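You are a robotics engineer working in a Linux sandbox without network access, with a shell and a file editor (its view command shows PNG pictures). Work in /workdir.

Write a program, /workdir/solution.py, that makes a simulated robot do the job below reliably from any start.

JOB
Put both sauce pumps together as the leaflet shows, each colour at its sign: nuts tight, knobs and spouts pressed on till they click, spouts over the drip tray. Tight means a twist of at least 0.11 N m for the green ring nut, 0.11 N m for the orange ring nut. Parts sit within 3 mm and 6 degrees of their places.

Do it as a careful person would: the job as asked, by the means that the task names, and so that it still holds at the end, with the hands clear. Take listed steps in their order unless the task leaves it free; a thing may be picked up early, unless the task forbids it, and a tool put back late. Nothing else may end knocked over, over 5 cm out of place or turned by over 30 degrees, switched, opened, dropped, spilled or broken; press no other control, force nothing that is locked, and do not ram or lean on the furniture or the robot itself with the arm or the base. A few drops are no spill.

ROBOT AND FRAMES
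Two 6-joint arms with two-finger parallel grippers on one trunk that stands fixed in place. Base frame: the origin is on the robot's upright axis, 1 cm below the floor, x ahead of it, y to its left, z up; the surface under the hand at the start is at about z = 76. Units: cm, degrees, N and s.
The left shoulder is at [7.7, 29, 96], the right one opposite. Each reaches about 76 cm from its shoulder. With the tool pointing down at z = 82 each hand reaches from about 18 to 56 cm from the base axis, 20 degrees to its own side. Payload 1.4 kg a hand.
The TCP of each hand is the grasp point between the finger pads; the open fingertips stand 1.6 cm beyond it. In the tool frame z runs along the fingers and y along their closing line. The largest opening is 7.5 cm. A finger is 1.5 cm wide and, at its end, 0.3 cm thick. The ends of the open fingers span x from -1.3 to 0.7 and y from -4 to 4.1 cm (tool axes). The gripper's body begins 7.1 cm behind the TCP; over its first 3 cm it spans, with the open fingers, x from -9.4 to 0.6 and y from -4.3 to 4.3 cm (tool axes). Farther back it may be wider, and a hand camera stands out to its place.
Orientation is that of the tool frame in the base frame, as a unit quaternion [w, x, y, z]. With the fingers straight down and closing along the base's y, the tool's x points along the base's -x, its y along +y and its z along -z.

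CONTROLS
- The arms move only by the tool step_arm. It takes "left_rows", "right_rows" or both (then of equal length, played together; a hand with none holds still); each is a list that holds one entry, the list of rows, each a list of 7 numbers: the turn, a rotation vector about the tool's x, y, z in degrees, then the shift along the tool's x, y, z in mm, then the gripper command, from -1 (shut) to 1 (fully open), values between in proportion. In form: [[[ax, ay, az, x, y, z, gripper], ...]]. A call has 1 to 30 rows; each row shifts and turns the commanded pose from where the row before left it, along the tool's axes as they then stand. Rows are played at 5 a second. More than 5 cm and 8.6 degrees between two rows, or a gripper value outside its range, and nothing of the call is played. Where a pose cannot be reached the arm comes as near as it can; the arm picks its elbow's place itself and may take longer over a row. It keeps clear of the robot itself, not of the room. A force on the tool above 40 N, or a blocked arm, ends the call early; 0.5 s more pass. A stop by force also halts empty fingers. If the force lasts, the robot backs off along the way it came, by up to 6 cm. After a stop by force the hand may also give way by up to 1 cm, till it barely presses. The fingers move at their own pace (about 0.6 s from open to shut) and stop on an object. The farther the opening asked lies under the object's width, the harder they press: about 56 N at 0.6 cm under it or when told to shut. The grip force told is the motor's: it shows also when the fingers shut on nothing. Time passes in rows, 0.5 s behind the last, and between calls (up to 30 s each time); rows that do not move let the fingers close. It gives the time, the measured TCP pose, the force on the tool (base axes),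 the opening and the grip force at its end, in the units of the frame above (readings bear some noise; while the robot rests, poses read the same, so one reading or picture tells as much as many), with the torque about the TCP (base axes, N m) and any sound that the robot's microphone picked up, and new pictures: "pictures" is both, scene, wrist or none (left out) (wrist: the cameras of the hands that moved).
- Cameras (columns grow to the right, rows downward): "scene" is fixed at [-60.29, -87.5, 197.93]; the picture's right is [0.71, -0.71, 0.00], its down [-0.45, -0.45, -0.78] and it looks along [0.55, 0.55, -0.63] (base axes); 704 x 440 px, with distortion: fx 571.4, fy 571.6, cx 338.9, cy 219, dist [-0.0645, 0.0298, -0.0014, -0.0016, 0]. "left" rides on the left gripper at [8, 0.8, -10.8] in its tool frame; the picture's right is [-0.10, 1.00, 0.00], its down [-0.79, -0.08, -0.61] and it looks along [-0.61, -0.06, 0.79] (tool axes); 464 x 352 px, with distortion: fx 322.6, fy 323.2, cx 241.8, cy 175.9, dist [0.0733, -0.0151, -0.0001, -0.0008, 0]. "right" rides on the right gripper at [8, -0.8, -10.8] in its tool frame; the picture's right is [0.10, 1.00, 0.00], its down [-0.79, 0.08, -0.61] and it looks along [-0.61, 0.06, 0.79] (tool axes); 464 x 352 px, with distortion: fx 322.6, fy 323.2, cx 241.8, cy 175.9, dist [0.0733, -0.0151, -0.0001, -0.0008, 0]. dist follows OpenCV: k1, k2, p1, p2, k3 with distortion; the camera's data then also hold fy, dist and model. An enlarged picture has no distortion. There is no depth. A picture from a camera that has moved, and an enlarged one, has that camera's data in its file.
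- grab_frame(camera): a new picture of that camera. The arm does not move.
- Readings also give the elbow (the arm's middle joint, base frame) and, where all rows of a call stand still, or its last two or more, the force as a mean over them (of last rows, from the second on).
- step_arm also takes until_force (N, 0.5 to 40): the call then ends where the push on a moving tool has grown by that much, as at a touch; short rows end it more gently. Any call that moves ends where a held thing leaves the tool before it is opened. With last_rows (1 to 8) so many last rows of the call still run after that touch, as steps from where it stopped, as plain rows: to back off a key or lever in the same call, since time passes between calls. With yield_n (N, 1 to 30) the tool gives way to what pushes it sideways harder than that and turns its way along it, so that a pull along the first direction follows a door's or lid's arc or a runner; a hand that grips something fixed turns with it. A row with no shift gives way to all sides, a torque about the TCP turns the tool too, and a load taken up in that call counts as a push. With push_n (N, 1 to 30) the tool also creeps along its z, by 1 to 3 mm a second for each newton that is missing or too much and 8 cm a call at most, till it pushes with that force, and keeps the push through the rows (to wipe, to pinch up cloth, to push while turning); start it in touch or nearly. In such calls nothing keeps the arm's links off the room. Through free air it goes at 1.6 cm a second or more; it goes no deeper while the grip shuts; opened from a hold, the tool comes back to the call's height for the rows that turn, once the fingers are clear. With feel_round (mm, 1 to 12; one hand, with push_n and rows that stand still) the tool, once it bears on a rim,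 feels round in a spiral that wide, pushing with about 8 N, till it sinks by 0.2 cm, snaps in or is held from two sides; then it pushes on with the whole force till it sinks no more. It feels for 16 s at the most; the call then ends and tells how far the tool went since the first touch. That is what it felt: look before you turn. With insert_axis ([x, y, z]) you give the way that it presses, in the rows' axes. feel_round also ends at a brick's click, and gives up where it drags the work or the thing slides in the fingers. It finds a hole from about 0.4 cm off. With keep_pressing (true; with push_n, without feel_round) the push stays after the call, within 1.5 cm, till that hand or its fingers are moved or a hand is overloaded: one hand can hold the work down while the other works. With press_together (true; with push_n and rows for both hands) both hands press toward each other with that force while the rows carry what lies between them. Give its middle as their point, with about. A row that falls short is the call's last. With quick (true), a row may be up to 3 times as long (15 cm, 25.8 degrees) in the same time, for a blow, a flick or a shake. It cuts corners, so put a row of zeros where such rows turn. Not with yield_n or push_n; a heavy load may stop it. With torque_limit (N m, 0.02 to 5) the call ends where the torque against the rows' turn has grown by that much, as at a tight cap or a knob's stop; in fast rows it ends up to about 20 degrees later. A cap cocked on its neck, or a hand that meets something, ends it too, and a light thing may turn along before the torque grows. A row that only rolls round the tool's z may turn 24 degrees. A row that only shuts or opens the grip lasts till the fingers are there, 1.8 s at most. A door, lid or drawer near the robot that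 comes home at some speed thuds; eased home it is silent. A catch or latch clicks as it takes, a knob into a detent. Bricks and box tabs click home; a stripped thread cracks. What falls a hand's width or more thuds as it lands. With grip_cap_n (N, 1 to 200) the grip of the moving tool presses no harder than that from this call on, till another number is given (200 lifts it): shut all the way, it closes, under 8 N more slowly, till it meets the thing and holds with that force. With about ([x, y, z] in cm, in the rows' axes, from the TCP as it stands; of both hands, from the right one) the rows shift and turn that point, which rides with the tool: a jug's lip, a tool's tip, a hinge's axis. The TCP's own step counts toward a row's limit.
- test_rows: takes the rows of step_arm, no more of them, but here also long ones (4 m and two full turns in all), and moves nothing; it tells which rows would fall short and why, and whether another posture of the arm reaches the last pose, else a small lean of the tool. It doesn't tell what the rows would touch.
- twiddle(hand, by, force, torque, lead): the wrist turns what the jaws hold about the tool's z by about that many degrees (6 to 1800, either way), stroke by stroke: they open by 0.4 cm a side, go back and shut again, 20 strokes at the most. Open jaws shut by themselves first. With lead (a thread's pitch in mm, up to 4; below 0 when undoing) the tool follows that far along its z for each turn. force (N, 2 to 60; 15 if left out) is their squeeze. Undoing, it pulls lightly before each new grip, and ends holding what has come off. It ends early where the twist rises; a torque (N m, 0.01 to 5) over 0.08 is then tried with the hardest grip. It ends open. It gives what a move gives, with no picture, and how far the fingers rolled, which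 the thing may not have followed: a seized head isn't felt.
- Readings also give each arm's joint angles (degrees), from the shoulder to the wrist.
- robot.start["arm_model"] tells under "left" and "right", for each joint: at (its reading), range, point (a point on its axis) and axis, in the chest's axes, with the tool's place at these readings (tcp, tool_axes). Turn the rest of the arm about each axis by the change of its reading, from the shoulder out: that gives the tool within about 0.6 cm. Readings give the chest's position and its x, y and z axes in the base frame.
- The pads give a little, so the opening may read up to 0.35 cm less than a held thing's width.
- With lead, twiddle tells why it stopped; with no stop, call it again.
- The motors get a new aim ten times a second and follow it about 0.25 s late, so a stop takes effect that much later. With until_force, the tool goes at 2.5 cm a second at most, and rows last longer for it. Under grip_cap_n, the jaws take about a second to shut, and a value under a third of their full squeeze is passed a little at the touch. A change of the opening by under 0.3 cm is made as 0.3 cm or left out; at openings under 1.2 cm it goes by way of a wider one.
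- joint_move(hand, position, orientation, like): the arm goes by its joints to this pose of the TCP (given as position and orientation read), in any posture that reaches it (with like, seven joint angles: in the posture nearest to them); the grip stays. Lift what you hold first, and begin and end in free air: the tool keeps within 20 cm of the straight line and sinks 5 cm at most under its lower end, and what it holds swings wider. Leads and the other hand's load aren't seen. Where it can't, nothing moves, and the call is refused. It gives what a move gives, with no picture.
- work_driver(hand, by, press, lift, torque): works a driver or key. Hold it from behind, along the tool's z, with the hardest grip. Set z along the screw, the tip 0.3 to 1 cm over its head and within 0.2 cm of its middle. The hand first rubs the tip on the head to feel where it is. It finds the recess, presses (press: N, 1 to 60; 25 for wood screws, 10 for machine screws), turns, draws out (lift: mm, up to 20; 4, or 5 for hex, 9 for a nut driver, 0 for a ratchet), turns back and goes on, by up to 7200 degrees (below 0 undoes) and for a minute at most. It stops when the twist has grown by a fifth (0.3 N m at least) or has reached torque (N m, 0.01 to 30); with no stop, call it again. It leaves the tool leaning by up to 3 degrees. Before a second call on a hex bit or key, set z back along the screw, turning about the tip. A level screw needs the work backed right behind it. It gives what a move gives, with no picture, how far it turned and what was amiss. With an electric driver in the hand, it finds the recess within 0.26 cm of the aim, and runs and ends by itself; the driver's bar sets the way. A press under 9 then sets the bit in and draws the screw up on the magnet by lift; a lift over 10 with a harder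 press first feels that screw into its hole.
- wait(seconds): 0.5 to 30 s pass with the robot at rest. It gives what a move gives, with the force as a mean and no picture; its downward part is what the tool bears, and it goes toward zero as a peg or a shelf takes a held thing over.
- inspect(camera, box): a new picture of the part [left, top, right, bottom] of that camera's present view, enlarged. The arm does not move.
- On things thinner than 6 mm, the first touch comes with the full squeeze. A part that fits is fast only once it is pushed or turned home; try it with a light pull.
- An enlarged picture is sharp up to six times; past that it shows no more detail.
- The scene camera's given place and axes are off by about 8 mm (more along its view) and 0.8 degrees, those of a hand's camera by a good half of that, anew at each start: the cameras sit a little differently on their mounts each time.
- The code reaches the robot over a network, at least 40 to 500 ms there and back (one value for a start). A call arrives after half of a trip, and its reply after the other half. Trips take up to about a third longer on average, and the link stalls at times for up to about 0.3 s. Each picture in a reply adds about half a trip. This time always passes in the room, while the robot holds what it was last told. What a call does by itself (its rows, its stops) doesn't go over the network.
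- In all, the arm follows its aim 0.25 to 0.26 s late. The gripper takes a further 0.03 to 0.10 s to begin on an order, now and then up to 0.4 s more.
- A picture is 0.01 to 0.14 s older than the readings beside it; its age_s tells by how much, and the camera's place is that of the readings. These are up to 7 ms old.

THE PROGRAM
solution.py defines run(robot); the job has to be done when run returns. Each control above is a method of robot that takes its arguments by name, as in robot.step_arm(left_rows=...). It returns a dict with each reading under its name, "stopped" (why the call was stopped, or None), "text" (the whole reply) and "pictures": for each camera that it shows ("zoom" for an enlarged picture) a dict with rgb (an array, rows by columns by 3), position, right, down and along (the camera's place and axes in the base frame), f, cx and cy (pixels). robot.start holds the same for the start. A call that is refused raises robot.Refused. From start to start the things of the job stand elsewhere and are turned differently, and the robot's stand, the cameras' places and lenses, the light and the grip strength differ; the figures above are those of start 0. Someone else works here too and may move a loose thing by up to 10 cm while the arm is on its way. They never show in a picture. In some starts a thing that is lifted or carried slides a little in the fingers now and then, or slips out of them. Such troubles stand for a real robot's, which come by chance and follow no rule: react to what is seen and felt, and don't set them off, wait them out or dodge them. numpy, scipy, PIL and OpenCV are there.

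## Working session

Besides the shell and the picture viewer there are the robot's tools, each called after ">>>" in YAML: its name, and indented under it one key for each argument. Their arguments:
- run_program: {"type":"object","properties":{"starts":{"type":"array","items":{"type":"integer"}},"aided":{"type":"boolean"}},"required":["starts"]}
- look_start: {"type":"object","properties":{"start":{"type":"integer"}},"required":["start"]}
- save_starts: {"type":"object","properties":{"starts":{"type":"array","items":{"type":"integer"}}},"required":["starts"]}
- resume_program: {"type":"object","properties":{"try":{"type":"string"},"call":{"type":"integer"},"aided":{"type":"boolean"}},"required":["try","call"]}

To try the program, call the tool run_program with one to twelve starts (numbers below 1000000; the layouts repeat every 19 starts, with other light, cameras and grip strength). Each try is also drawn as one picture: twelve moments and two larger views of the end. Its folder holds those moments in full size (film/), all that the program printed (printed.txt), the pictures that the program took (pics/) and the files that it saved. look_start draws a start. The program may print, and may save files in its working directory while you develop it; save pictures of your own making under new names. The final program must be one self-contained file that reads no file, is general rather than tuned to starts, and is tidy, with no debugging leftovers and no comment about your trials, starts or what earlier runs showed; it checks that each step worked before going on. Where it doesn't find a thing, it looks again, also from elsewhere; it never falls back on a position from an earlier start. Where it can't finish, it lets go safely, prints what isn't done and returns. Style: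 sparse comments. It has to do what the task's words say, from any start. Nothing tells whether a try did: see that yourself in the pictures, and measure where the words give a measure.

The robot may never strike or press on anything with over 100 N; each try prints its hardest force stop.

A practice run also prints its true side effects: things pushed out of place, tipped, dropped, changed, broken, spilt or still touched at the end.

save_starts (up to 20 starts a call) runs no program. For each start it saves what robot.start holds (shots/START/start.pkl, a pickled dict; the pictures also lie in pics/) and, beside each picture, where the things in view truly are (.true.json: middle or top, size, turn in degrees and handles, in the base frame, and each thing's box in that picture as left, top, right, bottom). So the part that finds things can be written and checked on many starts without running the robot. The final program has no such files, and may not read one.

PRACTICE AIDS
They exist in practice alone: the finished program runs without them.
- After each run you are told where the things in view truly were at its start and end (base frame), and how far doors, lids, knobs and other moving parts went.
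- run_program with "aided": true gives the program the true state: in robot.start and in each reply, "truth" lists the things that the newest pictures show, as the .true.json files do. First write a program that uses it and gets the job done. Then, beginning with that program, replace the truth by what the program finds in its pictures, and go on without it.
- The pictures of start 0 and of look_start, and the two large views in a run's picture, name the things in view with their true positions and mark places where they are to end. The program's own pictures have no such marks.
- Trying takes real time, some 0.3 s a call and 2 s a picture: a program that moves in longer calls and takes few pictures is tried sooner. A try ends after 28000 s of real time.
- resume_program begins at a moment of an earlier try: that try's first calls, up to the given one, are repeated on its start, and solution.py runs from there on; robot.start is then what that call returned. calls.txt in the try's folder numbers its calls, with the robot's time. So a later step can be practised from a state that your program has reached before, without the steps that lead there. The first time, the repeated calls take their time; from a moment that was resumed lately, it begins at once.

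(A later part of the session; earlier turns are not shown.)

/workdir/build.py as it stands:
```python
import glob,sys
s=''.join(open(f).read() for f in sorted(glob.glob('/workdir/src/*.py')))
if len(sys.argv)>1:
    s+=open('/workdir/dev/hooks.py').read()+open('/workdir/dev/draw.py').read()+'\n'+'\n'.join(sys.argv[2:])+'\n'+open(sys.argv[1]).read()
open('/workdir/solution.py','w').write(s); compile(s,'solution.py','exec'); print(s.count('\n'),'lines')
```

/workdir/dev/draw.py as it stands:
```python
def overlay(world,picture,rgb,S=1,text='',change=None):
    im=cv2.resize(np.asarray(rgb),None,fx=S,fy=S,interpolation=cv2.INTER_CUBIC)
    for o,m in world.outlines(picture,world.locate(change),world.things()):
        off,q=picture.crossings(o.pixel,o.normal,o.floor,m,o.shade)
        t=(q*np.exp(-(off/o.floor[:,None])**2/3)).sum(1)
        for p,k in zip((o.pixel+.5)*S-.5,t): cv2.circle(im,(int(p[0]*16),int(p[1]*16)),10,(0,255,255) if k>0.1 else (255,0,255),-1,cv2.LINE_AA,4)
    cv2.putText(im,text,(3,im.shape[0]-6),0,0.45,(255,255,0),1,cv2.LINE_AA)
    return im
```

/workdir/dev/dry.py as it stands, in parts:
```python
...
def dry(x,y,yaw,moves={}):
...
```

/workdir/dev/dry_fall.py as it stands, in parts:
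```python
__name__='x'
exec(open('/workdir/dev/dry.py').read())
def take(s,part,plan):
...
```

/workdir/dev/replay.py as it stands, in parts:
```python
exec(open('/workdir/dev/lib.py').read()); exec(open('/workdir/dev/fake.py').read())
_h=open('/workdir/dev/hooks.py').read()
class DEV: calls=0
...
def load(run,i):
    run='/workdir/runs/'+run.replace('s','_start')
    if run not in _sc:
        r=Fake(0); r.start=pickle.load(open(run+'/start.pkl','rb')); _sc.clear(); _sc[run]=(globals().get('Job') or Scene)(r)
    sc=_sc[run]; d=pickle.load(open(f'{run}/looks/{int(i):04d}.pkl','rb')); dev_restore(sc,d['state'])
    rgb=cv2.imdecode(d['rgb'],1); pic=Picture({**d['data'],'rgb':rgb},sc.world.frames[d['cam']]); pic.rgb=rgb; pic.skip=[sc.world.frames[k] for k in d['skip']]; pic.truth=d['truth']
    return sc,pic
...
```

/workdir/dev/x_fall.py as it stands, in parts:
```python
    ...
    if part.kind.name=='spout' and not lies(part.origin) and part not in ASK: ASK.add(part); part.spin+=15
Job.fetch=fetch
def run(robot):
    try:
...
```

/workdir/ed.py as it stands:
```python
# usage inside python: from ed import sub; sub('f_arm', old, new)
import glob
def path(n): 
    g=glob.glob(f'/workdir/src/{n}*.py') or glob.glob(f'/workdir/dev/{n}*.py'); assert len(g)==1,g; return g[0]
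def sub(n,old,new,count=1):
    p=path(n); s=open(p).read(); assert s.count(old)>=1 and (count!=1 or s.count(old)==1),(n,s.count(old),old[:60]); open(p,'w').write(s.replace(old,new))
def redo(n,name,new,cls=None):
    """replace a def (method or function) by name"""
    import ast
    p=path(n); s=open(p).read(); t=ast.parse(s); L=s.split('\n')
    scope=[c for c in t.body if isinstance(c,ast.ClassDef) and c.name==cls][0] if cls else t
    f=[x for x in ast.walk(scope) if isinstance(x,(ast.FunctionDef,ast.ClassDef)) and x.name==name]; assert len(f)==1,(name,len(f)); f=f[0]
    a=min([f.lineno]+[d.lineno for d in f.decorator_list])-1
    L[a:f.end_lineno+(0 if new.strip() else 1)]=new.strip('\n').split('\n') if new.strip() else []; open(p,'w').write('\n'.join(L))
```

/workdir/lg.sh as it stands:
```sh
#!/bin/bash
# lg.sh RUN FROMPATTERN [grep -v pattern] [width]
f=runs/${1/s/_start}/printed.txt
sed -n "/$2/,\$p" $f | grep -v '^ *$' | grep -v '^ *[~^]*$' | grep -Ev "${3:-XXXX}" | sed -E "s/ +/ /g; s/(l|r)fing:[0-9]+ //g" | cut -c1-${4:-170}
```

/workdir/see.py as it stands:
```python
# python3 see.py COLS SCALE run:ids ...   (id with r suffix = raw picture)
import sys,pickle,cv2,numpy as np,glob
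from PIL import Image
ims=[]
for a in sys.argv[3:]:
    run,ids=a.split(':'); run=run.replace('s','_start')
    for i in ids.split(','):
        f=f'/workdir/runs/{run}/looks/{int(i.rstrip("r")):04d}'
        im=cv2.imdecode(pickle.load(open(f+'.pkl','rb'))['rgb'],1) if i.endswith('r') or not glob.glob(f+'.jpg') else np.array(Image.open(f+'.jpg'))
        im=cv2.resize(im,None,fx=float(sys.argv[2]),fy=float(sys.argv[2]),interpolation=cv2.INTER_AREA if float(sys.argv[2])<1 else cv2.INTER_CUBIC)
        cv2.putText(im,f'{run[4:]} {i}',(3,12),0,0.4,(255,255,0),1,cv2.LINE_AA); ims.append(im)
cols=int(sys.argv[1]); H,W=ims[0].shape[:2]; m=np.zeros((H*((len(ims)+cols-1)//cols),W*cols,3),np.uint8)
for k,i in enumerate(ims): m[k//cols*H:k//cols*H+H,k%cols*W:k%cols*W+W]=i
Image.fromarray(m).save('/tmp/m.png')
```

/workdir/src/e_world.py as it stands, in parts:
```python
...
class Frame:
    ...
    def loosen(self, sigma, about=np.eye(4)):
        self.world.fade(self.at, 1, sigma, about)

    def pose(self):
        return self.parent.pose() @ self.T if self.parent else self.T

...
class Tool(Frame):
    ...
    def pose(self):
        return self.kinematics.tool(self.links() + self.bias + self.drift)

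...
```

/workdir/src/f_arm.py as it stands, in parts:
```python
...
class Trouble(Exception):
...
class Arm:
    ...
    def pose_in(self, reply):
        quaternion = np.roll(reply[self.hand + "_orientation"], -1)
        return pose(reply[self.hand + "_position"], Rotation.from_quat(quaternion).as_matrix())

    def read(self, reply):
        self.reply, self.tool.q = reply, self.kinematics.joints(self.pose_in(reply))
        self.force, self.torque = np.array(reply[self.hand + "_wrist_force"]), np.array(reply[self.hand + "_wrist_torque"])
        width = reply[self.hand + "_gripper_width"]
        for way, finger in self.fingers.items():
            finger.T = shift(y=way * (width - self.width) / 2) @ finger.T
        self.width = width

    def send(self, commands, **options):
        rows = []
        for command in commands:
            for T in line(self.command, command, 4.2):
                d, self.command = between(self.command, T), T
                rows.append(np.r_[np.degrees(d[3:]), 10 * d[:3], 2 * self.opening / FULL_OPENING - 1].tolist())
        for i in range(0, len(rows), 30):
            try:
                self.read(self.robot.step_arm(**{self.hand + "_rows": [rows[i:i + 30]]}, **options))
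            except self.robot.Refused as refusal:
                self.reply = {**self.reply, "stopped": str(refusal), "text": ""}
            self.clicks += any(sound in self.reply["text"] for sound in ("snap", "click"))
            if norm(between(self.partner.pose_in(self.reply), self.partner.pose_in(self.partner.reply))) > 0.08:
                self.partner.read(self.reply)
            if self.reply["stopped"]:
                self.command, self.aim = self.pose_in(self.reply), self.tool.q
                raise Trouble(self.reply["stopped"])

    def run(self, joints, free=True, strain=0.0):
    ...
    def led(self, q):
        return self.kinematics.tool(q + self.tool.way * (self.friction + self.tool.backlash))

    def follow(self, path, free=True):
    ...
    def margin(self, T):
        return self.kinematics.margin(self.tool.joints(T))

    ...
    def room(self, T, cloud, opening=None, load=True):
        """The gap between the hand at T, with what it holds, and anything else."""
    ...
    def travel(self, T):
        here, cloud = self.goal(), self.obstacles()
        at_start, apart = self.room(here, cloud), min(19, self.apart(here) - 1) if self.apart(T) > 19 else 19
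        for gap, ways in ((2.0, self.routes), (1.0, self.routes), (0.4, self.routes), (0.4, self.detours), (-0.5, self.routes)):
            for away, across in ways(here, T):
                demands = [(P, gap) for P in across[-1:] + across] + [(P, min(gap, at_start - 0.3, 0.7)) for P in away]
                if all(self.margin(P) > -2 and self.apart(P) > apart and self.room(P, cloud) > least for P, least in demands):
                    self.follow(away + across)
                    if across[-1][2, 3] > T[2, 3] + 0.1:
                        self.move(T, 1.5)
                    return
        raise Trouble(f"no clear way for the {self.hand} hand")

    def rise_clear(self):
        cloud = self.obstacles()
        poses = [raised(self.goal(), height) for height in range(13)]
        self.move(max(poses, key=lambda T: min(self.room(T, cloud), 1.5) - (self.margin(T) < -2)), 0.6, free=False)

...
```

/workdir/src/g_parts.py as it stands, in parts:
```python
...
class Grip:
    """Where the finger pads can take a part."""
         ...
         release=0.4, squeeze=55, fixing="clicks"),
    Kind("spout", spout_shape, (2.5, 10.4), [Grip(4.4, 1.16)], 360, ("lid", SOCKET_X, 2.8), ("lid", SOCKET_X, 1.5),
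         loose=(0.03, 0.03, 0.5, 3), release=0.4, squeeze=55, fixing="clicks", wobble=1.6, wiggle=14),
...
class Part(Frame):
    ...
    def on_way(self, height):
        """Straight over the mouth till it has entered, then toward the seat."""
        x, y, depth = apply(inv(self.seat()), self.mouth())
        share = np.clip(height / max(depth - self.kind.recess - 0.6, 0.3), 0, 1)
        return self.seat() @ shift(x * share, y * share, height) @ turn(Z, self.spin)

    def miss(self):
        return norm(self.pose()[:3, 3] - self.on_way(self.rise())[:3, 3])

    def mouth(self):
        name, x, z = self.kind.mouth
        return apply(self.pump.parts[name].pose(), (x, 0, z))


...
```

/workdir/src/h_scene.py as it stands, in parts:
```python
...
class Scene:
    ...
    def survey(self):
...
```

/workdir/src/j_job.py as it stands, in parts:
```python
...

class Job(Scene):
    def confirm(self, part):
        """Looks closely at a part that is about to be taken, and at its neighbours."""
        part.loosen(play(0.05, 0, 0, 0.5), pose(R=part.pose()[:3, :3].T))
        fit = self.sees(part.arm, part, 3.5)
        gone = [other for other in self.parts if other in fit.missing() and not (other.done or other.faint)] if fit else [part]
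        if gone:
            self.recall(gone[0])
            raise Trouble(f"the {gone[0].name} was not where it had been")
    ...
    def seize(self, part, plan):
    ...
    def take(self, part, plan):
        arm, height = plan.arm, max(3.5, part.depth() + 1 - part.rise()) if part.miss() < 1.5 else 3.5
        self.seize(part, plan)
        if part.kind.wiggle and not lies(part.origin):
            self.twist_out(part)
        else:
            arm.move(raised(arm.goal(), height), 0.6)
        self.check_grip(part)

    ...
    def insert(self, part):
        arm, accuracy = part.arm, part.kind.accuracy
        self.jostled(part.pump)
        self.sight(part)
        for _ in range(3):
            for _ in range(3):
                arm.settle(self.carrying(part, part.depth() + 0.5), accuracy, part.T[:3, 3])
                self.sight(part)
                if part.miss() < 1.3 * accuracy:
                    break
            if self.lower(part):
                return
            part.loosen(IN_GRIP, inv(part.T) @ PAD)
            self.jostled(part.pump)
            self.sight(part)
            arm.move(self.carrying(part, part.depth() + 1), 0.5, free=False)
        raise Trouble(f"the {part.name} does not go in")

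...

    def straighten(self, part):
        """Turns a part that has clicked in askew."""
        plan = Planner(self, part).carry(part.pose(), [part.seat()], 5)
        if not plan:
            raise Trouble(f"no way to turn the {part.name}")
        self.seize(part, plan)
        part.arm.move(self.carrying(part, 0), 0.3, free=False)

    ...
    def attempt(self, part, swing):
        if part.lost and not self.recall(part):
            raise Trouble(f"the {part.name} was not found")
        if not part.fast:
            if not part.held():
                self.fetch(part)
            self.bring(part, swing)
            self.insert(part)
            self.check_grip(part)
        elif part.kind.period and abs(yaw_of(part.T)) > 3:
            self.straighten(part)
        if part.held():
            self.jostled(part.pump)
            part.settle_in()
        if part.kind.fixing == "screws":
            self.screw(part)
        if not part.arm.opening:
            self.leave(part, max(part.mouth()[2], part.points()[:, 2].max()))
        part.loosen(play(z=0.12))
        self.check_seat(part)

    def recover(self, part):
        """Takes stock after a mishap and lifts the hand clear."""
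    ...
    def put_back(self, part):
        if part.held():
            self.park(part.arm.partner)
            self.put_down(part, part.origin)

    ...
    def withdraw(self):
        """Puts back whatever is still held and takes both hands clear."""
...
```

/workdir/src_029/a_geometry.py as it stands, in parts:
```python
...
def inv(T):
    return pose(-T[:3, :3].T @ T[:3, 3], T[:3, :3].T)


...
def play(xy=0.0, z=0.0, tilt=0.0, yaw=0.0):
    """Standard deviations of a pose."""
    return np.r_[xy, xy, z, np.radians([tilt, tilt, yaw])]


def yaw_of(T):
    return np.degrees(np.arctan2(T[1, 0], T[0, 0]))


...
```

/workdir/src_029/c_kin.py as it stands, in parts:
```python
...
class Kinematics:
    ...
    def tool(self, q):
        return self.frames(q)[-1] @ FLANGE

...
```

```bash
cd /workdir && grep -h "out of reach" runs/0*/printed.txt | cut -c1-520 | tail -7; grep -c "out of reach" runs/02[4-9]*/printed.txt | grep -v ':0'; cat src/c_kin.py; ./lg.sh 032s20 'move\[330\]' 'XXX' 150 | grep -v " look \|travel\|settle\|bear" | head -90
```

```text
   [277] step_arm: None ['left hand out of reach, approached as far as the arm can: row 2 (row 2: joint 4 at its end (1 is at the shoulder); short by 3.1 cm and 3.0 degrees)']
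   [290] step_arm: None ['left hand out of reach, approached as far as the arm can: row 24 (row 24: joint 4 at its end (1 is at the shoulder); short by 0.4 cm and 3.0 degrees)']
   [308] step_arm: None ['left hand out of reach, approached as far as the arm can: row 14 (row 14: joint 4 at its end (1 is at the shoulder); short by 0.4 cm and 6.0 degrees)']
   [310] step_arm: None ['left hand out of reach, approached as far as the arm can: row 1 (row 1: joint 4 at its end (1 is at the shoulder); short by 0.3 cm and 5.0 degrees)']
   [311] step_arm: None ['left hand out of reach, approached as far as the arm can: row 1 (row 1: joint 4 at its end (1 is at the shoulder); short by 0.3 cm and 4.0 degrees)']
   [312] step_arm: None ['left hand out of reach, approached as far as the arm can: row 1 (row 1: joint 4 at its end (1 is at the shoulder); short by 0.3 cm and 3.0 degrees)']
   [313] step_arm: None ['left hand out of reach, approached as far as the arm can: row 2 (row 2: joint 4 at its end (1 is at the shoulder); short by 0.5 cm and 8.0 degrees)']
runs/026_start6/printed.txt:1
runs/027_start23/printed.txt:1


# ---------------------------------------------------------------- arm kinematics

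UPPER_ARM, FOREARM, WRIST, SHOULDER_OUT = 26.4, (24.5, 6.0), 7.4, 2.0
FLANGE = pose((16.63, 0, -4.4), [[0, 0, 1], [0, 1, 0], [-1, 0, 0]])
JOINT_AXES = np.array([Z, Y, Y, Y, Z, X])
LINKS = np.array([[0, 0, 0], [SHOULDER_OUT, 0, 0], [0, 0, UPPER_ARM], [FOREARM[0], 0, FOREARM[1]], [WRIST, 0, 0], [0, 0, 0]])
JOINT_RANGE = np.radians([[-120, 120], [-80, 112], [-68, 80], [-88, 88], [-80, 80], [-118, 118]])
FINGERS_DOWN = turn(Y, 180)
HAND_BALLS = np.array([[x, side * y, z, radius] for side in (1, -1) for x, y, z, radius in (
    (7.8, 0.4, -12.4, 2.4), (0, 3.7, -0.5, 2.2), (-7.5, 4, -6.5, 3.4), (-0.9, 3.9, -5.3, 3.7))])


def tool_pose(p, yaw, lean):
    """The tool at p, its fingers leaning forward from straight down."""
    return pose(p) @ turn(Z, yaw) @ turn(Y, -lean) @ FINGERS_DOWN


class Kinematics:
    def __init__(self, start, hand):
        points = np.array(start["arm_model"][hand]["point"])
        self.shoulder = np.r_[points[0, :2], points[1, 2]] + np.round(start["chest position"], 1)

    def frames(self, q):
        frames = [pose(self.shoulder)]
        for link, axis, angle in zip(LINKS, JOINT_AXES, q):
            frames.append(frames[-1] @ pose(link, exp_rot(axis * angle)))
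        return frames[1:]

    def tool(self, q):
        return self.frames(q)[-1] @ FLANGE

    def jacobian(self, q, T):
        """How a frame T that rides on the hand moves, in its own axes, with each joint."""
        frames = np.array(self.frames(q))
        axes = np.einsum("nij,nj->ni", frames[:, :3, :3], JOINT_AXES)
        return np.c_[np.cross(axes, T[:3, 3] - frames[:, :3, 3]) @ T[:3, :3], axes @ T[:3, :3]].T

    def joints(self, T):
        """Joint angles for a tool pose; out of reach, the arm comes out stretched."""
        W = T @ inv(FLANGE)
        x, y, z = W[:3, 3] - self.shoulder
        heading = np.arctan2(y, x)
        M = exp_rot(-heading * Z) @ W[:3, :3]
        pitch = np.arctan2(-M[2, 0], M[0, 0])
        r, z = np.hypot(x, y) - SHOULDER_OUT - WRIST * np.cos(pitch), z + WRIST * np.sin(pitch)
        fore = np.hypot(*FOREARM)
        bend = np.arccos(np.clip((r * r + z * z - UPPER_ARM ** 2 - fore ** 2) / (2 * UPPER_ARM * fore), -1, 1))
        shoulder = np.arctan2(r, z) - np.arctan2(fore * np.sin(bend), UPPER_ARM + fore * np.cos(bend))
        elbow = bend - np.arctan2(*FOREARM)
        return np.array([heading, shoulder, elbow, pitch - shoulder - elbow,
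                         np.arcsin(np.clip(M[1, 0], -1, 1)), np.arctan2(-M[1, 2], M[1, 1])])

    def margin(self, q):
        """Degrees left to the nearest end of a joint's useful range, or to the robot's own stand."""
        x, y, z = (apply(self.tool(q), HAND_BALLS[:, :3]) - self.shoulder).T
        stand, post = np.c_[x - 8, z + 10.4], np.c_[np.hypot(x, y) - 3, z - 6.8]
        gap = (norm(np.maximum([stand, post], 0)) - HAND_BALLS[:, 3]).min()
        return min(6 * (gap - 1), np.degrees(np.minimum(q - JOINT_RANGE[:, 0], JOINT_RANGE[:, 1] - q).min()))
 move[330] left err [ 0.05 0.16 -0.2 ] F [ 1.4 -1.4 0.7] M [ 0.04 -0.02 0.02]
 to_seat[330] green spout left cost 9 lean 15 pad [0. 0. 4.4] goal [45.48 7.37 85.78] yaw -4.2 tilt 0.1
 sees[332] green spout True 0.69 [45.47 7.42 85.62] yaw 5.3 tilt 5.4
 sees[335] green spout True 0.75 [45.47 7.43 85.62] yaw 5.2 tilt 5.4
 move[336] left err [ 0.12 -0.04 0.38] F [-1.4 0.5 -0.1] M [-0.03 0.04 -0.02]
 move[337] left err [0.02 0.07 0.01] F [-1.1 0.4 -0.8] M [ 0. 0.05 -0.04]
 grip[338] left (0, 55) width 1.06 F [-0.6 0.5 1. ] grip 60.0
 likeliest[349] green spout score 0.69 proof 0.76 station 0.77
 sight[349] green spout 0.69 off [-0.01 0.05 8.81] yaw -25.8 tilt 2.4 pad [ 0.23 -0.03 4.36] lean 12.8
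 likeliest[354] green spout score 0.69 proof 0.76 station 0.78
 sight[354] green spout 0.69 off [ 0.13 -0.18 1.82] yaw -0.3 tilt 0.4 pad [ 0.25 -0.02 4.35] lean 13.0
 likeliest[357] green spout score 0.69 proof 0.75 station 0.78
 sight[357] green spout 0.69 off [-0.05 0.08 1.74] yaw 0.0 tilt 0.2 pad [ 0.26 -0.02 4.34] lean 13.0
 move[358] left err [0.05 0.08 0.65] F [ 1.5 -3.3 4.7] M [0.01 0.05 0.01]
 work_in[360] True rise 0.13 goal 0.80 miss 0.12
 move[361] left err [ 0.16 -0.01 -0.01] F [ 1.5 -1.6 0.5] M [ 0.01 0.03 -0.05]
 work_in[361] True rise 0.14 goal 0.55 miss 0.19
 [371] step_arm: None ['heard: snap']
 press[372] True
 grip[373] left (2.3600000000000003,) width 2.37 F [-0.5 0.3 -1. ] grip 0.0
 move[374] left err [0.06 0.02 0.81] F [0.3 0.4 0.1] M [ 0. 0.01 -0.01]
 likeliest[376] green spout score 0.70 proof 0.75 station 0.78
Trouble: the green spout is not properly in its place.
 move[377] left err [0.05 0.05 0.43] F [-1.6 0.5 -0.7] M [-0.03 -0.02 -0.03]
 move[380] left err [-0.03 0.05 -0.04] F [ 3.1 -2.8 2.4] M [0.02 0.03 0.02]
 sees[381] green spout True 0.64 [45.6 7.53 85.37] yaw 9.6 tilt 0.2
 sees[383] green spout True 0.65 [45.59 7.55 85.38] yaw 9.5 tilt 0.1
 move[384] left err [ 0.23 -0.08 0.52] F [ 1. -0.3 0.6] M [ 0.03 0.05 -0.01]
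 move[385] left err [0.07 0.01 0.09] F [ 0.7 -0.5 0.1] M [ 0. -0.01 0. ]
 Mz 0.61 0.01
 grip[386] left (0, 55) width 1.36 F [-1.8 -2.3 7.9] grip 60.4
Trouble: the left hand missed the green spout.
 grip[387] left (2.56,) width 2.58 F [-0.3 -0.6 1.5] grip 0.5
 move[388] left err [ 0.05 0.35 -0.17] F [-2.4 1.6 -1. ] M [ 0.02 -0.02 -0.01]
 move[390] left err [ 0.02 0.04 -0.1 ] F [ 2.3 -1.9 1.8] M [0.06 0.02 0. ]
 sees[391] green spout True 0.66 [45.59 7.52 85.38] yaw 8.7 tilt 0.1
 sees[394] green spout True 0.68 [45.56 7.53 85.39] yaw 8.5 tilt 0.1
 move[395] left err [-0.02 0.05 0.37] F [-1.7 0.8 1. ] M [-0.01 -0.04 0.04]
 move[396] left err [ 0.01 -0.01 -0.07] F [-1.6 0.5 -0.2] M [-0.03 0.03 0.03]
 Mz 0.61 0.0
 grip[397] left (0, 55) width 1.48 F [-2.2 0.4 5.9] grip 60.3
Trouble: the left hand missed the green spout.
 grip[398] left (2.6799999999999997,) width 2.68 F [-1. 0.2 0.5] grip 0.4
 move[399] left err [ 0.13 0.25 -0.1 ] F [-1.7 0.7 -1. ] M [-0.02 0.01 0.04]
 sees[401] green spout True 0.67 [45.57 7.53 85.4 ] yaw 8.4 tilt 0.1
 sees[404] green spout True 0.70 [45.56 7.55 85.4 ] yaw 8.3 tilt 0.1
 move[405] left err [0.18 0.01 0.69] F [0.1 0. 1.4] M [0.01 0.05 0.01]
 move[406] left err [ 0.16 0. -0.07] F [-2.5 -0.1 0.6] M [ 0.06 -0.01 0. ]
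 Mz 0.62 0.01
 grip[407] left (0, 55) width 1.4 F [-2.1 -1.4 7.8] grip 60.4
Trouble: the left hand missed the green spout.
Traceback (most recent call last):
 File "solution.py", line 2126, in run
 part=pump.parts[name]; checkpoint(sc,part.name); sc.install(part)
 File "solution.py", line 1972, in install
 raise Trouble(f"the {part.name} could not be fitted")
<run_path>.Trouble: the green spout could not be fitted
 grip[408] left (2.5999999999999996,) width 2.59 F [-1.1 -1.1 0.9] grip 0.6
real 386.14295196533203
```

```bash
cd /workdir && python3 - <<'E'
import pickle
s=pickle.load(open('/workdir/runs/029_start20/start.pkl','rb'))
print(s['arm_model']['left']['range'], s['arm_model']['left']['at'])
E
grep -h "out of reach" runs/026_start6/printed.txt runs/027_start23/printed.txt | cut -c1-300; grep -h -o "step_arm: None \[.*" runs/0*/printed.txt | sed 's/[0-9.]\+/N/g' | cut -c1-150 | sort | uniq -c | sort -rn | head -20; cat dev/dry.py
```

```text
[[-148.0, 173.0], [-88.0, 118.0], [0.0, 0.0], [2.0, 175.0], [-88.0, 88.0], [2.0, 178.0], [-118.0, 118.0]] [41.64, 12.22, 0.0, 91.07, 76.06, 90.75, 41.82]
   [535] step_arm: None ["left hand out of reach, approached as far as the arm can: row 1 (row 1: the arm can't take that pose from this posture; short by 0.0 cm and 3.0 degrees)"]
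   [277] step_arm: None ['left hand out of reach, approached as far as the arm can: row 2 (row 2: joint 4 at its end (1 is at the shoulder); short by 3.1 cm and 3.0 degrees)']
     99 step_arm: None ['stops so far: N, the hardest at N N']
     43 step_arm: None ["right joints allow a turn about the tool's z of: [N, -N]"]
     41 step_arm: None ["left joints allow a turn about the tool's z of: [N, -N]"]
     10 step_arm: None ['heard: snap']
      7 step_arm: None ['left hand out of reach, approached as far as the arm can: row N (row N: joint N at its end (N is at the shoulder); short by N cm and 
      5 step_arm: None ["left hand out of reach, approached as far as the arm can: row N (row N: the arm would meet the robot's body; short by N cm and N degr
      4 step_arm: None ['heard: thud']
      2 step_arm: None ['left hand out of reach, approached as far as the arm can: row N (row N: the arm would meet the other arm; short by N cm and N degrees
      1 step_arm: None ['the left forearm leant on something, up to N N']
      1 step_arm: None ['heard: thud', 'stops so far: N, the hardest at N N']
      1 step_arm: None ["left hand out of reach, approached as far as the arm can: row N (row N: the arm can't take that pose from this posture; short by N cm
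# dry run: perfect vision and tracking, checks planning on made-up layouts
exec(open('/workdir/dev/replay.py').read())
class FF:
    outlines=[]
    def score(s,t): return 1
    def proof(s,t): return 0 if t.rests_on(CUR.station) and t.kind.fixing=='sinks' else 1
World.fit=Scene.fit=lambda *a,**k:FF(); World.accept=lambda *a:None; Arm.picture=lambda *a,**k:None
Part.gripped=lambda s:True; Job.press=lambda s,p:setattr(p,'fast',True) or True
LOG=[]
def screw(s,nut):
    s.park(nut.arm.partner); a=s.stroke(nut); nut.T=nut.home
    if np.ptp(a)<70: LOG.append(f'{nut.name[0]}stroke{np.ptp(a)}')
Job.screw=screw
_take=Job.take
def take(s,part,plan):
    if plan.cost>85 or plan.arm is not part.pump.arm: LOG.append(f'{short(part)}:{plan.arm.hand[0]}{180-tilt_of(plan.grasp):.0f}/{plan.cost:.0f}')
    _take(s,part,plan)
Job.take=take
_so=Planner.to_stopover
def so(s):
    t=time.time(); r=_so(s); LOG.append(f'RELAY {short(s.part)} {time.time()-t:.0f}s'); return r
Planner.to_stopover=so
def dry(x,y,yaw,moves={}):
    global CUR
    sc=CUR=Job(Fake(0)); LOG.clear()
    sc.station.parent.T=shift(x,y,-0.2)@turn(Z,yaw); sc.station.lost=False
    for p in sc.pumps: p.tray.lost=False
    for p in sc.parts: p.lost=False
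    for a in sc.arms: a.friction=a.friction*0; a.move(tool_pose((27,a.side*27,104),0,12))
    for i,T in moves.items(): sc.parts[i].T=sc.parts[i].T@T
    for p in sc.parts:
        try: sc.attempt(p,0)
        except Trouble as e:
            LOG.append(f'FAIL {p.name}: {e}'); p.put(p.base(),p.home,play())
            for a in sc.arms: a.opening=5; a.move(tool_pose((27,a.side*32,104),0,12))
        p.done=True
    sc.withdraw(); print((x,y,yaw),*LOG,flush=True)
if __name__=='__main__':
    for a in sys.argv[1:]: t=time.time(); dry(*eval(a))
```

```bash
cd /workdir && grep -B9 -A7 "out of reach" runs/026_start6/printed.txt | cut -c1-150; grep -l "would meet" runs/0*/printed.txt;  grep -l "leant" runs/0*/printed.txt; sed -n '533,537p' runs/026_start6/calls.txt | cut -c1-300
```

```text
  grip[521] left (0, 24) width 3.93 F [ 1.  -0.1  2. ] grip 24.4
  check_grip[521] rise 0.54
  move[525] left err [0.99 0.13 0.41] F [ 0.5  0.9 -1. ] M [-0.02 -0.04  0.01]
  grip[526] left (5.25,) width 5.22 F [ 0.1  0.  -0.6] grip 0.0
   look 528 l x2.5 lfing:77 lfing:81 gjar:70 glid:82 gbarr:82 gpist:60 gnut:72
  move[529] left err [ 0.11 -0.07  0.33] F [-2.1  1.7 -1.9] M [-0.02  0.03  0.02]
  grip[530] left (0, 24) width 3.81 F [ 2.5 -1.2  2.9] grip 24.5
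  check_grip[530] rise 0.47
  move[534] left err [ 0.78 -0.    0.39] F [1.2 0.3 4.8] M [0.16 0.07 0.03]
   [535] step_arm: None ["left hand out of reach, approached as far as the arm can: row 1 (row 1: the arm can't take that pose from this posture; shor
  grip[535] left (5.25,) width 5.22 F [ 1.4 -0.9  0.9] grip 0.0
   look 537 l x2.4 lfing:79 lfing:79 gjar:72 glid:81 gbarr:82 gpist:61 gnut:75
  move[538] left err [ 0.14  0.19 -0.09] F [-3.5  2.8 -0.8] M [ 0.01 -0.01  0.  ]
  grip[539] left (0, 24) width 3.93 F [-1.3  1.5  0. ] grip 24.2
  check_grip[539] rise 0.37
  move[543] left err [0.45 0.27 0.02] F [-4.6  2.   0. ] M [ 0.03 -0.04  0.03]
  grip[544] left (5.25,) width 5.22 F [-2.2  1.  -0.5] grip 0.0
runs/016_start1/printed.txt
runs/017_start0/printed.txt
runs/018_start0/printed.txt
runs/019_start0/printed.txt
runs/015_start1/printed.txt
533 1223.3 s step_arm
534 1224.4 s step_arm
535 1226.2 s step_arm
536 1230.9 s step_arm
537 1231.3 s inspect
```

```bash
cd /workdir && cat > e.py <<'E'
from ed import *
sub('f','''            if self.reply["stopped"]:
                self.command, self.aim = self.pose_in(self.reply), self.tool.q
                raise Trouble(self.reply["stopped"])
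''','''            if self.reply["stopped"] or "out of reach" in self.reply["text"] and np.abs(rows)[:, :6].max() > 0.01:
                self.command, self.aim = self.pose_in(self.reply), self.tool.q
                raise Trouble(self.reply["stopped"] or f"the {self.hand} arm fell short")
''')
sub('f','''        return self.kinematics.tool(q + self.tool.way * (self.friction + self.tool.backlash))
''','''        return self.kinematics.tool(np.clip(q + self.tool.way * (self.friction + self.tool.backlash), *JOINT_ENDS.T))
''')
sub('c','''JOINT_RANGE = np.radians([[-120, 120], [-80, 112], [-68, 80], [-88, 88], [-80, 80], [-118, 118]])
''','''JOINT_ENDS = np.radians([[-145, 145], [-87, 117], [-73, 84], [-87.8, 87.8], [-85, 85], [-117.8, 117.8]])
JOINT_RANGE = JOINT_ENDS + np.outer(np.radians([25, 5, 5, 4, 0.5, 5, 0.5]), [1, -1])
''')
sub('f','''        at_start, apart = self.room(here, cloud), min(19, self.apart(here) - 1) if self.apart(T) > 19 else 19
''','''        at_start, margin = self.room(here, cloud), min(0, self.margin(here)) - 0.7
        apart = min(19, self.apart(here) - 1) if self.apart(T) > 19 else 19
''')
sub('f','self.margin(P) > -2 and','self.margin(P) > margin and')
sub('f','(self.margin(T) < -2)','(self.margin(T) < -0.7)')
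sub('g','[Grip(4.4, 1.16)]','[Grip(4.4, 1.16, every=180)]')
redo('j','straighten','')
sub('j','''        elif part.kind.period and abs(yaw_of(part.T)) > 3:
            self.straighten(part)
''','')
sub('j','''        self.seize(part, plan)
        if part.kind.wiggle''','''        self.seize(part, plan)
        part.pump.tray.loosen(play(0.06, 0, 0, 0.2))
        if part.kind.wiggle''')
sub('j','''                if part.miss() < 1.3 * accuracy:
                    break
''','''                if part.miss() < 1.3 * accuracy and part.skew() < 2:
                    break
''')
sub('g','''    def mouth(self):''','''    def skew(self):
        return abs(yaw_of(inv(self.on_way(0)) @ self.pose())) * bool(self.kind.period)

    def mouth(self):''')
sub('dry.','''    outlines=[]''','''    outlines=[]
    def missing(s): return set()''') if 0 else None
s=open('/workdir/dev/dry.py').read().replace("    outlines=[]\n","    outlines=[]\n    def missing(s): return set()\n"); open('/workdir/dev/dry.py','w').write(s)
E
python3 e.py; sed -n '/def attempt/,$p' src/j_job.py; (python3 dev/dry.py 35.5,2.5,0 45.5,3.3,-4 38.2,17.4,5 51,15.2,-6 55.3,-2,6 & python3 dev/dry.py 47.3,-6,5 34,-15,-6 56,-12,-6 57,12,6 33,0,7; wait) 2>&1 | cut -c1-250
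```

```text
    def attempt(self, part, swing):
        if part.lost and not self.recall(part):
            raise Trouble(f"the {part.name} was not found")
        if not part.fast:
            if not part.held():
                self.fetch(part)
            self.bring(part, swing)
            self.insert(part)
            self.check_grip(part)
        if part.held():
            self.jostled(part.pump)
            part.settle_in()
        if part.kind.fixing == "screws":
            self.screw(part)
        if not part.arm.opening:
            self.leave(part, max(part.mouth()[2], part.points()[:, 2].max()))
        part.loosen(play(z=0.12))
        self.check_seat(part)

    def recover(self, part):
        """Takes stock after a mishap and lifts the hand clear."""
        arm = part.arm
        if part.held() and part.fast:
            part.settle_in()
        if part.held() and not part.gripped():
            part.lose(part.pose())
        if not part.held() and not arm.opening:
            arm.grip(max(arm.width, part.width) + 1.2)
        arm.rise_clear()

    def put_back(self, part):
        if part.held():
            self.park(part.arm.partner)
            self.put_down(part, part.origin)

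    def install(self, part):
        for number, swing in enumerate((0, 0, -20, 15, -35, 0, 15, -20, 0)):
            try:
                if number:
                    self.recover(part)
                if number == 5:
                    self.put_back(part)
                self.attempt(part, swing)
                part.done = True
                return
            except Trouble as trouble:
                print(f"Trouble: {trouble}.")
        raise Trouble(f"the {part.name} could not be fitted")

    def withdraw(self):
        """Puts back whatever is still held and takes both hands clear."""
        for part in filter(Part.held, self.parts):
            with contextlib.suppress(Trouble):
                self.recover(part)
                self.put_back(part)
        for arm in sorted(self.arms, key=lambda arm: -abs(arm.goal()[1, 3] - self.station.pose()[1, 3])):
            with contextlib.suppress(Trouble):
                if not arm.opening and not any(part.parent is arm.tool for part in self.parts):
                    arm.grip(arm.width + 1.2)
                self.park(arm)


def run(robot):
    job = Job(robot)
    try:
        job.survey()
        for part in job.parts:
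            job.install(part)
    except Trouble as trouble:
        print(f"Stopping: {trouble}.")
    finally:
        job.withdraw()
    missing = [part.name for part in job.parts if not part.done]
    print(f"Not fitted: {', '.join(missing)}." if missing else "Both pumps are put together.")
Traceback (most recent call last):
  File "/workdir/dev/dry.py", line 2, in <module>
    exec(open('/workdir/dev/replay.py').read())
    ~~~~^^^^^^^^^^^^^^^^^^^^^^^^^^^^^^^^^^^^^^^
  File "<string>", line 1, in <module>
  File "<string>", line 3, in <module>
  File "/workdir/src/c_kin.py", line 10, in <module>
    JOINT_RANGE = JOINT_ENDS + np.outer(np.radians([25, 5, 5, 4, 0.5, 5, 0.5]), [1, -1])
                  ~~~~~~~~~~~^~~~~~~~~~~~~~~~~~~~~~~~~~~~~~~~~~~~~~~~~~~~~~~~~~~~~~~~~~~
ValueError: operands could not be broadcast together with shapes (6,2) (7,2) 
Traceback (most recent call last):
  File "/workdir/dev/dry.py", line 2, in <module>
    exec(open('/workdir/dev/replay.py').read())
    ~~~~^^^^^^^^^^^^^^^^^^^^^^^^^^^^^^^^^^^^^^^
  File "<string>", line 1, in <module>
  File "<string>", line 3, in <module>
  File "/workdir/src/c_kin.py", line 10, in <module>
    JOINT_RANGE = JOINT_ENDS + np.outer(np.radians([25, 5, 5, 4, 0.5, 5, 0.5]), [1, -1])
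                  ~~~~~~~~~~~^~~~~~~~~~~~~~~~~~~~~~~~~~~~~~~~~~~~~~~~~~~~~~~~~~~~~~~~~~~
ValueError: operands could not be broadcast together with shapes (6,2) (7,2) 
```

```bash
cd /workdir && cat > e.py <<'E'
from ed import *
sub('c','[25, 5, 5, 4, 0.5, 5, 0.5]','[25, 5, 4.5, 0.2, 5, 0.2]')
redo('j','install','''
    def install(self, part):
        for number, swing in enumerate((0, 0, -20, 15, -35, 0) * 2):
            with reported():
                if number:
                    self.recover(part)
                if number == 6:
                    self.put_back(part)
                self.attempt(part, swing)
                part.done = True
                return

    def assemble(self):
        for _ in range(3):
            with reported():
                self.survey()
                break
        else:
            return
        for part in self.parts:
            self.install(part)
            if not (part.done or part.fast):
                return
''')
redo('j','run','''
def run(robot):
    job = Job(robot)
    job.assemble()
    job.withdraw()
    missing = [part.name for part in job.parts if not part.done]
    print(f"Not done: {', '.join(missing)}." if missing else "Both pumps are put together.")
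''')
sub('j','''class Job(Scene):''','''@contextlib.contextmanager
def reported():
    try:
        yield
    except Exception as trouble:
        print(f"Trouble: {trouble}.")


class Job(Scene):''')
sub('j','with contextlib.suppress(Trouble):','with reported():',0)
s=open('/workdir/dev/hooks.py').read()
s+='''@contextlib.contextmanager
def reported():
    try: yield
    except Trouble as t: print(f"Trouble: {t}.")
    except Exception: print('Trouble: EXCEPTION'); traceback.print_exc(file=sys.stdout)
'''
open('/workdir/dev/hooks.py','w').write(s)
sub('x_first','sc.install(part)\n','sc.install(part)\n            if not (part.done or part.fast): break\n')
sub('x_fall','sc.install(part)\n','sc.install(part)\n            if not (part.done or part.fast): break\n')
sub('x_fall','Job.fetch=fetch\n','')
E
python3 e.py; (python3 dev/dry.py 35.5,2.5,0 45.5,3.3,-4 38.2,17.4,5 51,15.2,-6 55.3,-2,6 & python3 dev/dry.py 47.3,-6,5 34,-15,-6 56,-12,-6 57,12,6 33,0,7; wait) 2>&1 | cut -c1-250
```

```text
(47.3, -6, 5)
(35.5, 2.5, 0)
(45.5, 3.3, -4)
(34, -15, -6)
(56, -12, -6) gnut:r45/76 gstroke64 gcoll:r40/72 gknob:r45/77
(38.2, 17.4, 5)
(57, 12, 6) oball:l40/86 onut:l50/83 ostroke64 ocoll:l45/77 oknob:l50/85
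(51, 15.2, -6)
(33, 0, 7) FAIL green nut: no way to take the green nut
(55.3, -2, 6)
```

```bash
cd /workdir && python3 build.py dev/x_fall.py 'SPLIT=46.5' 'NAMES=["spring","piston","spout"]' 'DROP=dict(piston=(4.5,0,-1,-45),spout=(2,-7,1,-30))' 'FROM="029s21",167' 'PRE="sc.recover(sc.parts[9])"'
```

```text
2144 lines
```

>>> resume_program:
  try: "029_start21"
  call: 167
  aided: true

```text
start 21: the program ran to its end; ended at 679 s after 185 calls; force stops 0; side effects: none; picture: runs/033_start21/film.png
truly, at the start (base frame, cm): sauce station middle [47.4, 1.0, 76.3], turned -83.0 degrees; sauce jar middle [54.7, 19.8, 78.8], turned -83.0 degrees; green jar lid middle [53.4, 30.2, 75.9], turned -83.0 degrees; green pump barrel middle [38.3, 14.7, 79.4], turned -146.0 degrees; valve ball middle [34.3, 4.8, 74.8], turned 138.0 degrees; pump spring middle [33.5, 20.2, 76.5], turned -83.0 degrees; green piston middle [42.2, 23.1, 78.8], turned -83.0 degrees; portion collar middle [32.8, 25.7, 75.3], turned -83.0 degrees; sauce jar middle [60.6, -14.9, 78.8], turned -83.0 degrees; orange jar lid middle [61.8, -25.3, 75.9], turned -83.0 degrees; orange pump barrel middle [44.7, -12.5, 79.4], turned -95.0 degrees; valve ball middle [39.4, -14.9, 75.3], turned -83.0 degrees; pump spring middle [40.1, -20.4, 76.5], turned -83.0 degrees; orange piston middle [49.2, -21.1, 78.8], turned -83.0 degrees; portion collar middle [40.8, -25.8, 75.3], turned -83.0 degrees; green ring nut middle [32.1, 31.6, 75.4], turned -83.0 degrees
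truly, at the end (base frame, cm): sauce station middle [47.4, 1.0, 76.3], turned -83.0 degrees; sauce jar middle [54.7, 19.8, 78.8], turned -83.0 degrees; green jar lid middle [53.4, 30.2, 75.9], turned -83.0 degrees; green pump barrel middle [38.3, 14.7, 79.4], turned -146.0 degrees; valve ball middle [34.3, 4.8, 74.8], turned 138.0 degrees; pump spring middle [33.5, 20.2, 76.5], turned -83.0 degrees; green piston middle [42.2, 23.1, 78.8], turned -83.0 degrees; portion collar middle [32.8, 25.7, 75.3], turned -83.0 degrees; sauce jar middle [51.4, -3.2, 79.1], turned -83.0 degrees; orange jar lid middle [51.4, -3.2, 84.0], turned -83.0 degrees; orange pump barrel middle [53.6, -2.9, 81.2], turned -83.0 degrees; valve ball middle [39.3, -14.8, 75.3], turned -83.0 degrees; pump spring middle [53.7, -2.9, 80.6], turned -99.0 degrees; orange piston middle [53.6, -2.9, 86.9], turned -110.0 degrees; portion collar middle [40.2, -25.9, 75.3], turned -84.0 degrees; green pump knob middle [38.1, 27.8, 75.8], turned -83.0 degrees
```

```bash
cd /workdir && grep -E "^==|Trouble|to_s|Error|check_seat|heard|grip.*\(0," runs/033_start21/printed.txt | cut -c1-150 | head -70
```

```text
== orange spring @call 169 t=312 real=313
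  to_seat[189] orange spring right cost 23 lean 65 pad [0.  0.  3.1] goal [53.42 -4.72 84.31] yaw 34.6 tilt 0.2
  grip[196] right (0, 15) width 2.18 F [1.4 0.6 1.6] grip 15.1
  check_seat[218] orange spring [0. 0. 0.] yaw 0.0 tilt 0.0
== orange piston @call 218 t=403 real=455
  to_seat[218] orange piston right cost 18 lean 30 pad [0.  0.  6.6] goal [53.5  -4.73 82.83] yaw 34.9 tilt 0.1
  grip[227] right (0, 30.0) width 0.88 F [ 0.4  0.  -0.1] grip 35.8
  grip[231] right (0, 30) width 0.0 F [-0.2  0.7 -0.2] grip 7.0
== dropped orange piston @call 231 t=434 real=494
Trouble: the orange piston is not in the right hand.
  to_seat[244] None
  to_seat[244] orange piston right cost 29 lean 70 pad [-0.23  0.    4.29] goal [53.61 -4.62 82.85] yaw 34.5 tilt 0.1
  to_stopover[244] orange piston right cost 80 lean 105 pad [-0.24  0.    4.14] goal [36.14 -5.06 75.18] yaw -55.3 tilt 95.0
  grip[250] right (0, 30.0) width 0.88 F [-1.4 -0.8  0.3] grip 35.6
  to_seat[259] orange piston right cost 30 lean 70 pad [-0.23  0.    4.29] goal [53.66 -4.6  82.86] yaw 34.6 tilt 0.1
  grip[267] right (0, 30.0) width 0.88 F [0.2 0.3 0.5] grip 35.1
  check_seat[293] orange piston [-0.02  0.03 -0.  ] yaw -0.0 tilt 0.2
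== orange spout @call 293 t=566 real=702
  to_seat[293] orange spout right cost 8 lean 15 pad [0.  0.  4.4] goal [47.5  -5.11 84.5 ] yaw 4.9 tilt 0.1
  grip[302] right (0, 55) width 1.05 F [ 0.3 -0.5  1.1] grip 58.2
   [310] step_arm: None ['heard: thud']
  grip[311] right (0, 30) width 0.0 F [ 0.7 -0.3  0.8] grip 0.1
== dropped orange spout @call 311 t=620 real=788
Trouble: the orange spout is not in the right hand.
  to_seat[341] None
Trouble: no way to take the orange spout.
  to_seat[342] None
Trouble: no way to take the orange spout.
  to_seat[343] None
Trouble: no way to take the orange spout.
  to_seat[344] None
Trouble: no way to take the orange spout.
  to_seat[345] None
Trouble: no way to take the orange spout.
  to_seat[346] None
Trouble: no way to take the orange spout.
  to_seat[347] None
Trouble: no way to take the orange spout.
  to_seat[348] None
Trouble: no way to take the orange spout.
  to_seat[349] None
Trouble: no way to take the orange spout.
  to_seat[350] None
Trouble: no way to take the orange spout.
  to_seat[351] None
Trouble: no way to take the orange spout.
== end @call 351 t=675 real=862
```

```bash
cd /workdir && ./lg.sh 033s21 'dropped orange spout' 'XXX' 150 | grep "sees\|travel" | head -34;  ./lg.sh 033s21 '== orange spring' 'XXX' 150 | grep "sees\|travel" | head -22; python3 see.py 4 1 033s21:315,317,340,341
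```

```text
 travel[314] right to [ 42.12 -23.79 99.67] err [ 0.07 -0.09 -0.14] q [ 12. 28. -26. 81. 1. -2.]
 travel[316] right to [ 46.17 -23.12 96.57] err [ 0.03 -0.04 0.31] q [ 11. 38. -34. 79. 1. -2.]
 sees[318] orange spout False 0.27 [ 71.98 -21.2 73.95] yaw 6.7 tilt 2.0
 sees[319] orange spout False 0.21 [ 70.85 -21.26 73.99] yaw 6.4 tilt 0.5
 sees[320] orange spout False 0.02 [ 54.7 -23.4 81.08] yaw 4.1 tilt 30.6
 sees[321] orange spout True 0.52 [51.5 -1.75 84.11] yaw -176.4 tilt 87.1
 travel[322] right to [45.22 -4.37 96.51] err [-0.38 0.14 0.14] q [ 37. 39. -36. 69. -13. 39.]
 sees[324] orange spout False 0.29 [51.5 -1.75 84.11] yaw -176.5 tilt 87.1
 travel[325] right to [46.1 -9.35 96.51] err [-0.19 -0.15 -0.83] q [ 29. 32. -23. 59. 0. -2.]
 sees[327] orange spout False 0.22 [51.51 -1.75 84.11] yaw -176.5 tilt 87.1
 travel[328] right to [ 46.71 -17.92 96.57] err [0.3 0.13 0.6 ] q [ 16. 42. -41. 82. -2. 37.]
 sees[330] orange spout False 0.00 [ 54.7 -23.4 81.09] yaw 4.1 tilt 30.6
 sees[331] orange spout False 0.28 [ 71.84 -19.68 73.86] yaw 1.9 tilt 1.8
 sees[332] orange spout False 0.24 [ 75.02 -27.62 74.23] yaw 4.5 tilt 88.6
 sees[333] orange spout False 0.12 [ 70.01 -27.95 74.94] yaw -176.9 tilt 91.7
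 travel[334] right to [ 44.68 -14.84 96.56] err [ 0.02 -0.1 -0.12] q [ 23. 40. -38. 80. 1. -2.]
 sees[336] orange spout False 0.26 [ 49.82 -11.2 74.43] yaw -176.7 tilt 3.9
 sees[337] orange spout False 0.32 [ 51.42 -11.1 74.4 ] yaw 3.5 tilt 4.5
 sees[338] orange spout True 0.53 [51.12 -7.3 83.69] yaw -89.5 tilt 82.4
 travel[339] right to [ 50.32 -12.45 96.19] err [ 0.12 -0.01 0.12] q [ 22. 41. -39. 68. 12. -36.]
 sees[341] orange spout True 0.47 [51.45 -7.22 83.56] yaw -88.3 tilt 85.1
 travel[352] right to [ 28. -34.27 102. ] err [-0.44 0.16 0.28] q [ -8. -11. 13. 74. 3. -12.]
 travel[170] right to [ 41.96 -23.8 99.61] err [ 0.03 -0.07 0.3 ] q [ 12. 27. -25. 80. 0. -2.]
 travel[172] right to [ 33.92 -22.04 96.53] err [ 0.04 -0.06 -0.3 ] q [18. 10. 7. 66. 1. -3.]
 sees[174] orange spring False 0.11 [ 41.94 -21.13 77.88] yaw -0.3 tilt 39.2
 sees[175] orange spring False 0.21 [ 39.63 -23.52 74.4 ] yaw 0.0 tilt 0.0
 sees[176] orange spring False 0.14 [ 42.1 -25.06 74.45] yaw -0.1 tilt 0.1
 sees[177] orange spring False 0.36 [ 42.06 -26.26 75.15] yaw 124.1 tilt 82.0
 sees[178] orange spring False 0.00 [39.42 -9.2 76.54] yaw -88.4 tilt 92.4
 sees[179] orange spring False 0.00 [39.18 -7.99 76.78] yaw -89.9 tilt 99.6
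 sees[180] orange spring False 0.00 [39.05 -4.18 76.38] yaw -82.9 tilt 85.1
 travel[181] right to [ 33.88 -16.76 96.53] err [-0.12 0.01 0.06] q [24. 12. 4. 68. -3. 38.]
 sees[183] orange spring False 0.00 [ 42.34 -21.66 78.02] yaw 3.0 tilt 42.9
 sees[184] orange spring False 0.29 [ 40.11 -23.54 74.39] yaw 0.1 tilt 0.3
 sees[185] orange spring False 0.31 [ 40.13 -24.73 74.43] yaw 0.0 tilt 0.0
 sees[186] orange spring True 0.52 [ 41.97 -26.34 75.55] yaw 116.8 tilt 88.5
 travel[187] right to [ 34.58 -29.95 87.67] err [ 0.06 -0.02 0.02] q [ -0. 1. 36. 35. 14. -41.]
 sees[189] orange spring True 0.47 [ 42.04 -26.38 75.42] yaw 115.5 tilt 88.5
 travel[190] right to [ 40.46 -23.26 80.86] err [0.26 0.32 0.12] q [ 31. 31. 25. 33. -23. -90.]
 sees[191] orange spring True 0.68 [ 41.9 -26.27 75.57] yaw 117.5 tilt 89.1
 sees[194] orange spring True 0.78 [ 41.85 -26.25 75.58] yaw 117.9 tilt 89.1
 travel[199] right to [52.78 -5.16 90.88] err [-0.09 0. -0.01] q [ 28. 24. 26. -27. 8. -5.]
 travel[200] left to [44.87 15.18 99.68] err [-0.34 0.01 -0.3 ] q [-16. 23. -15. 69. -17. 41.]
 sees[218] orange spring False 0.08 [53.5 -4.73 84.38] yaw 4.9 tilt 0.1
```

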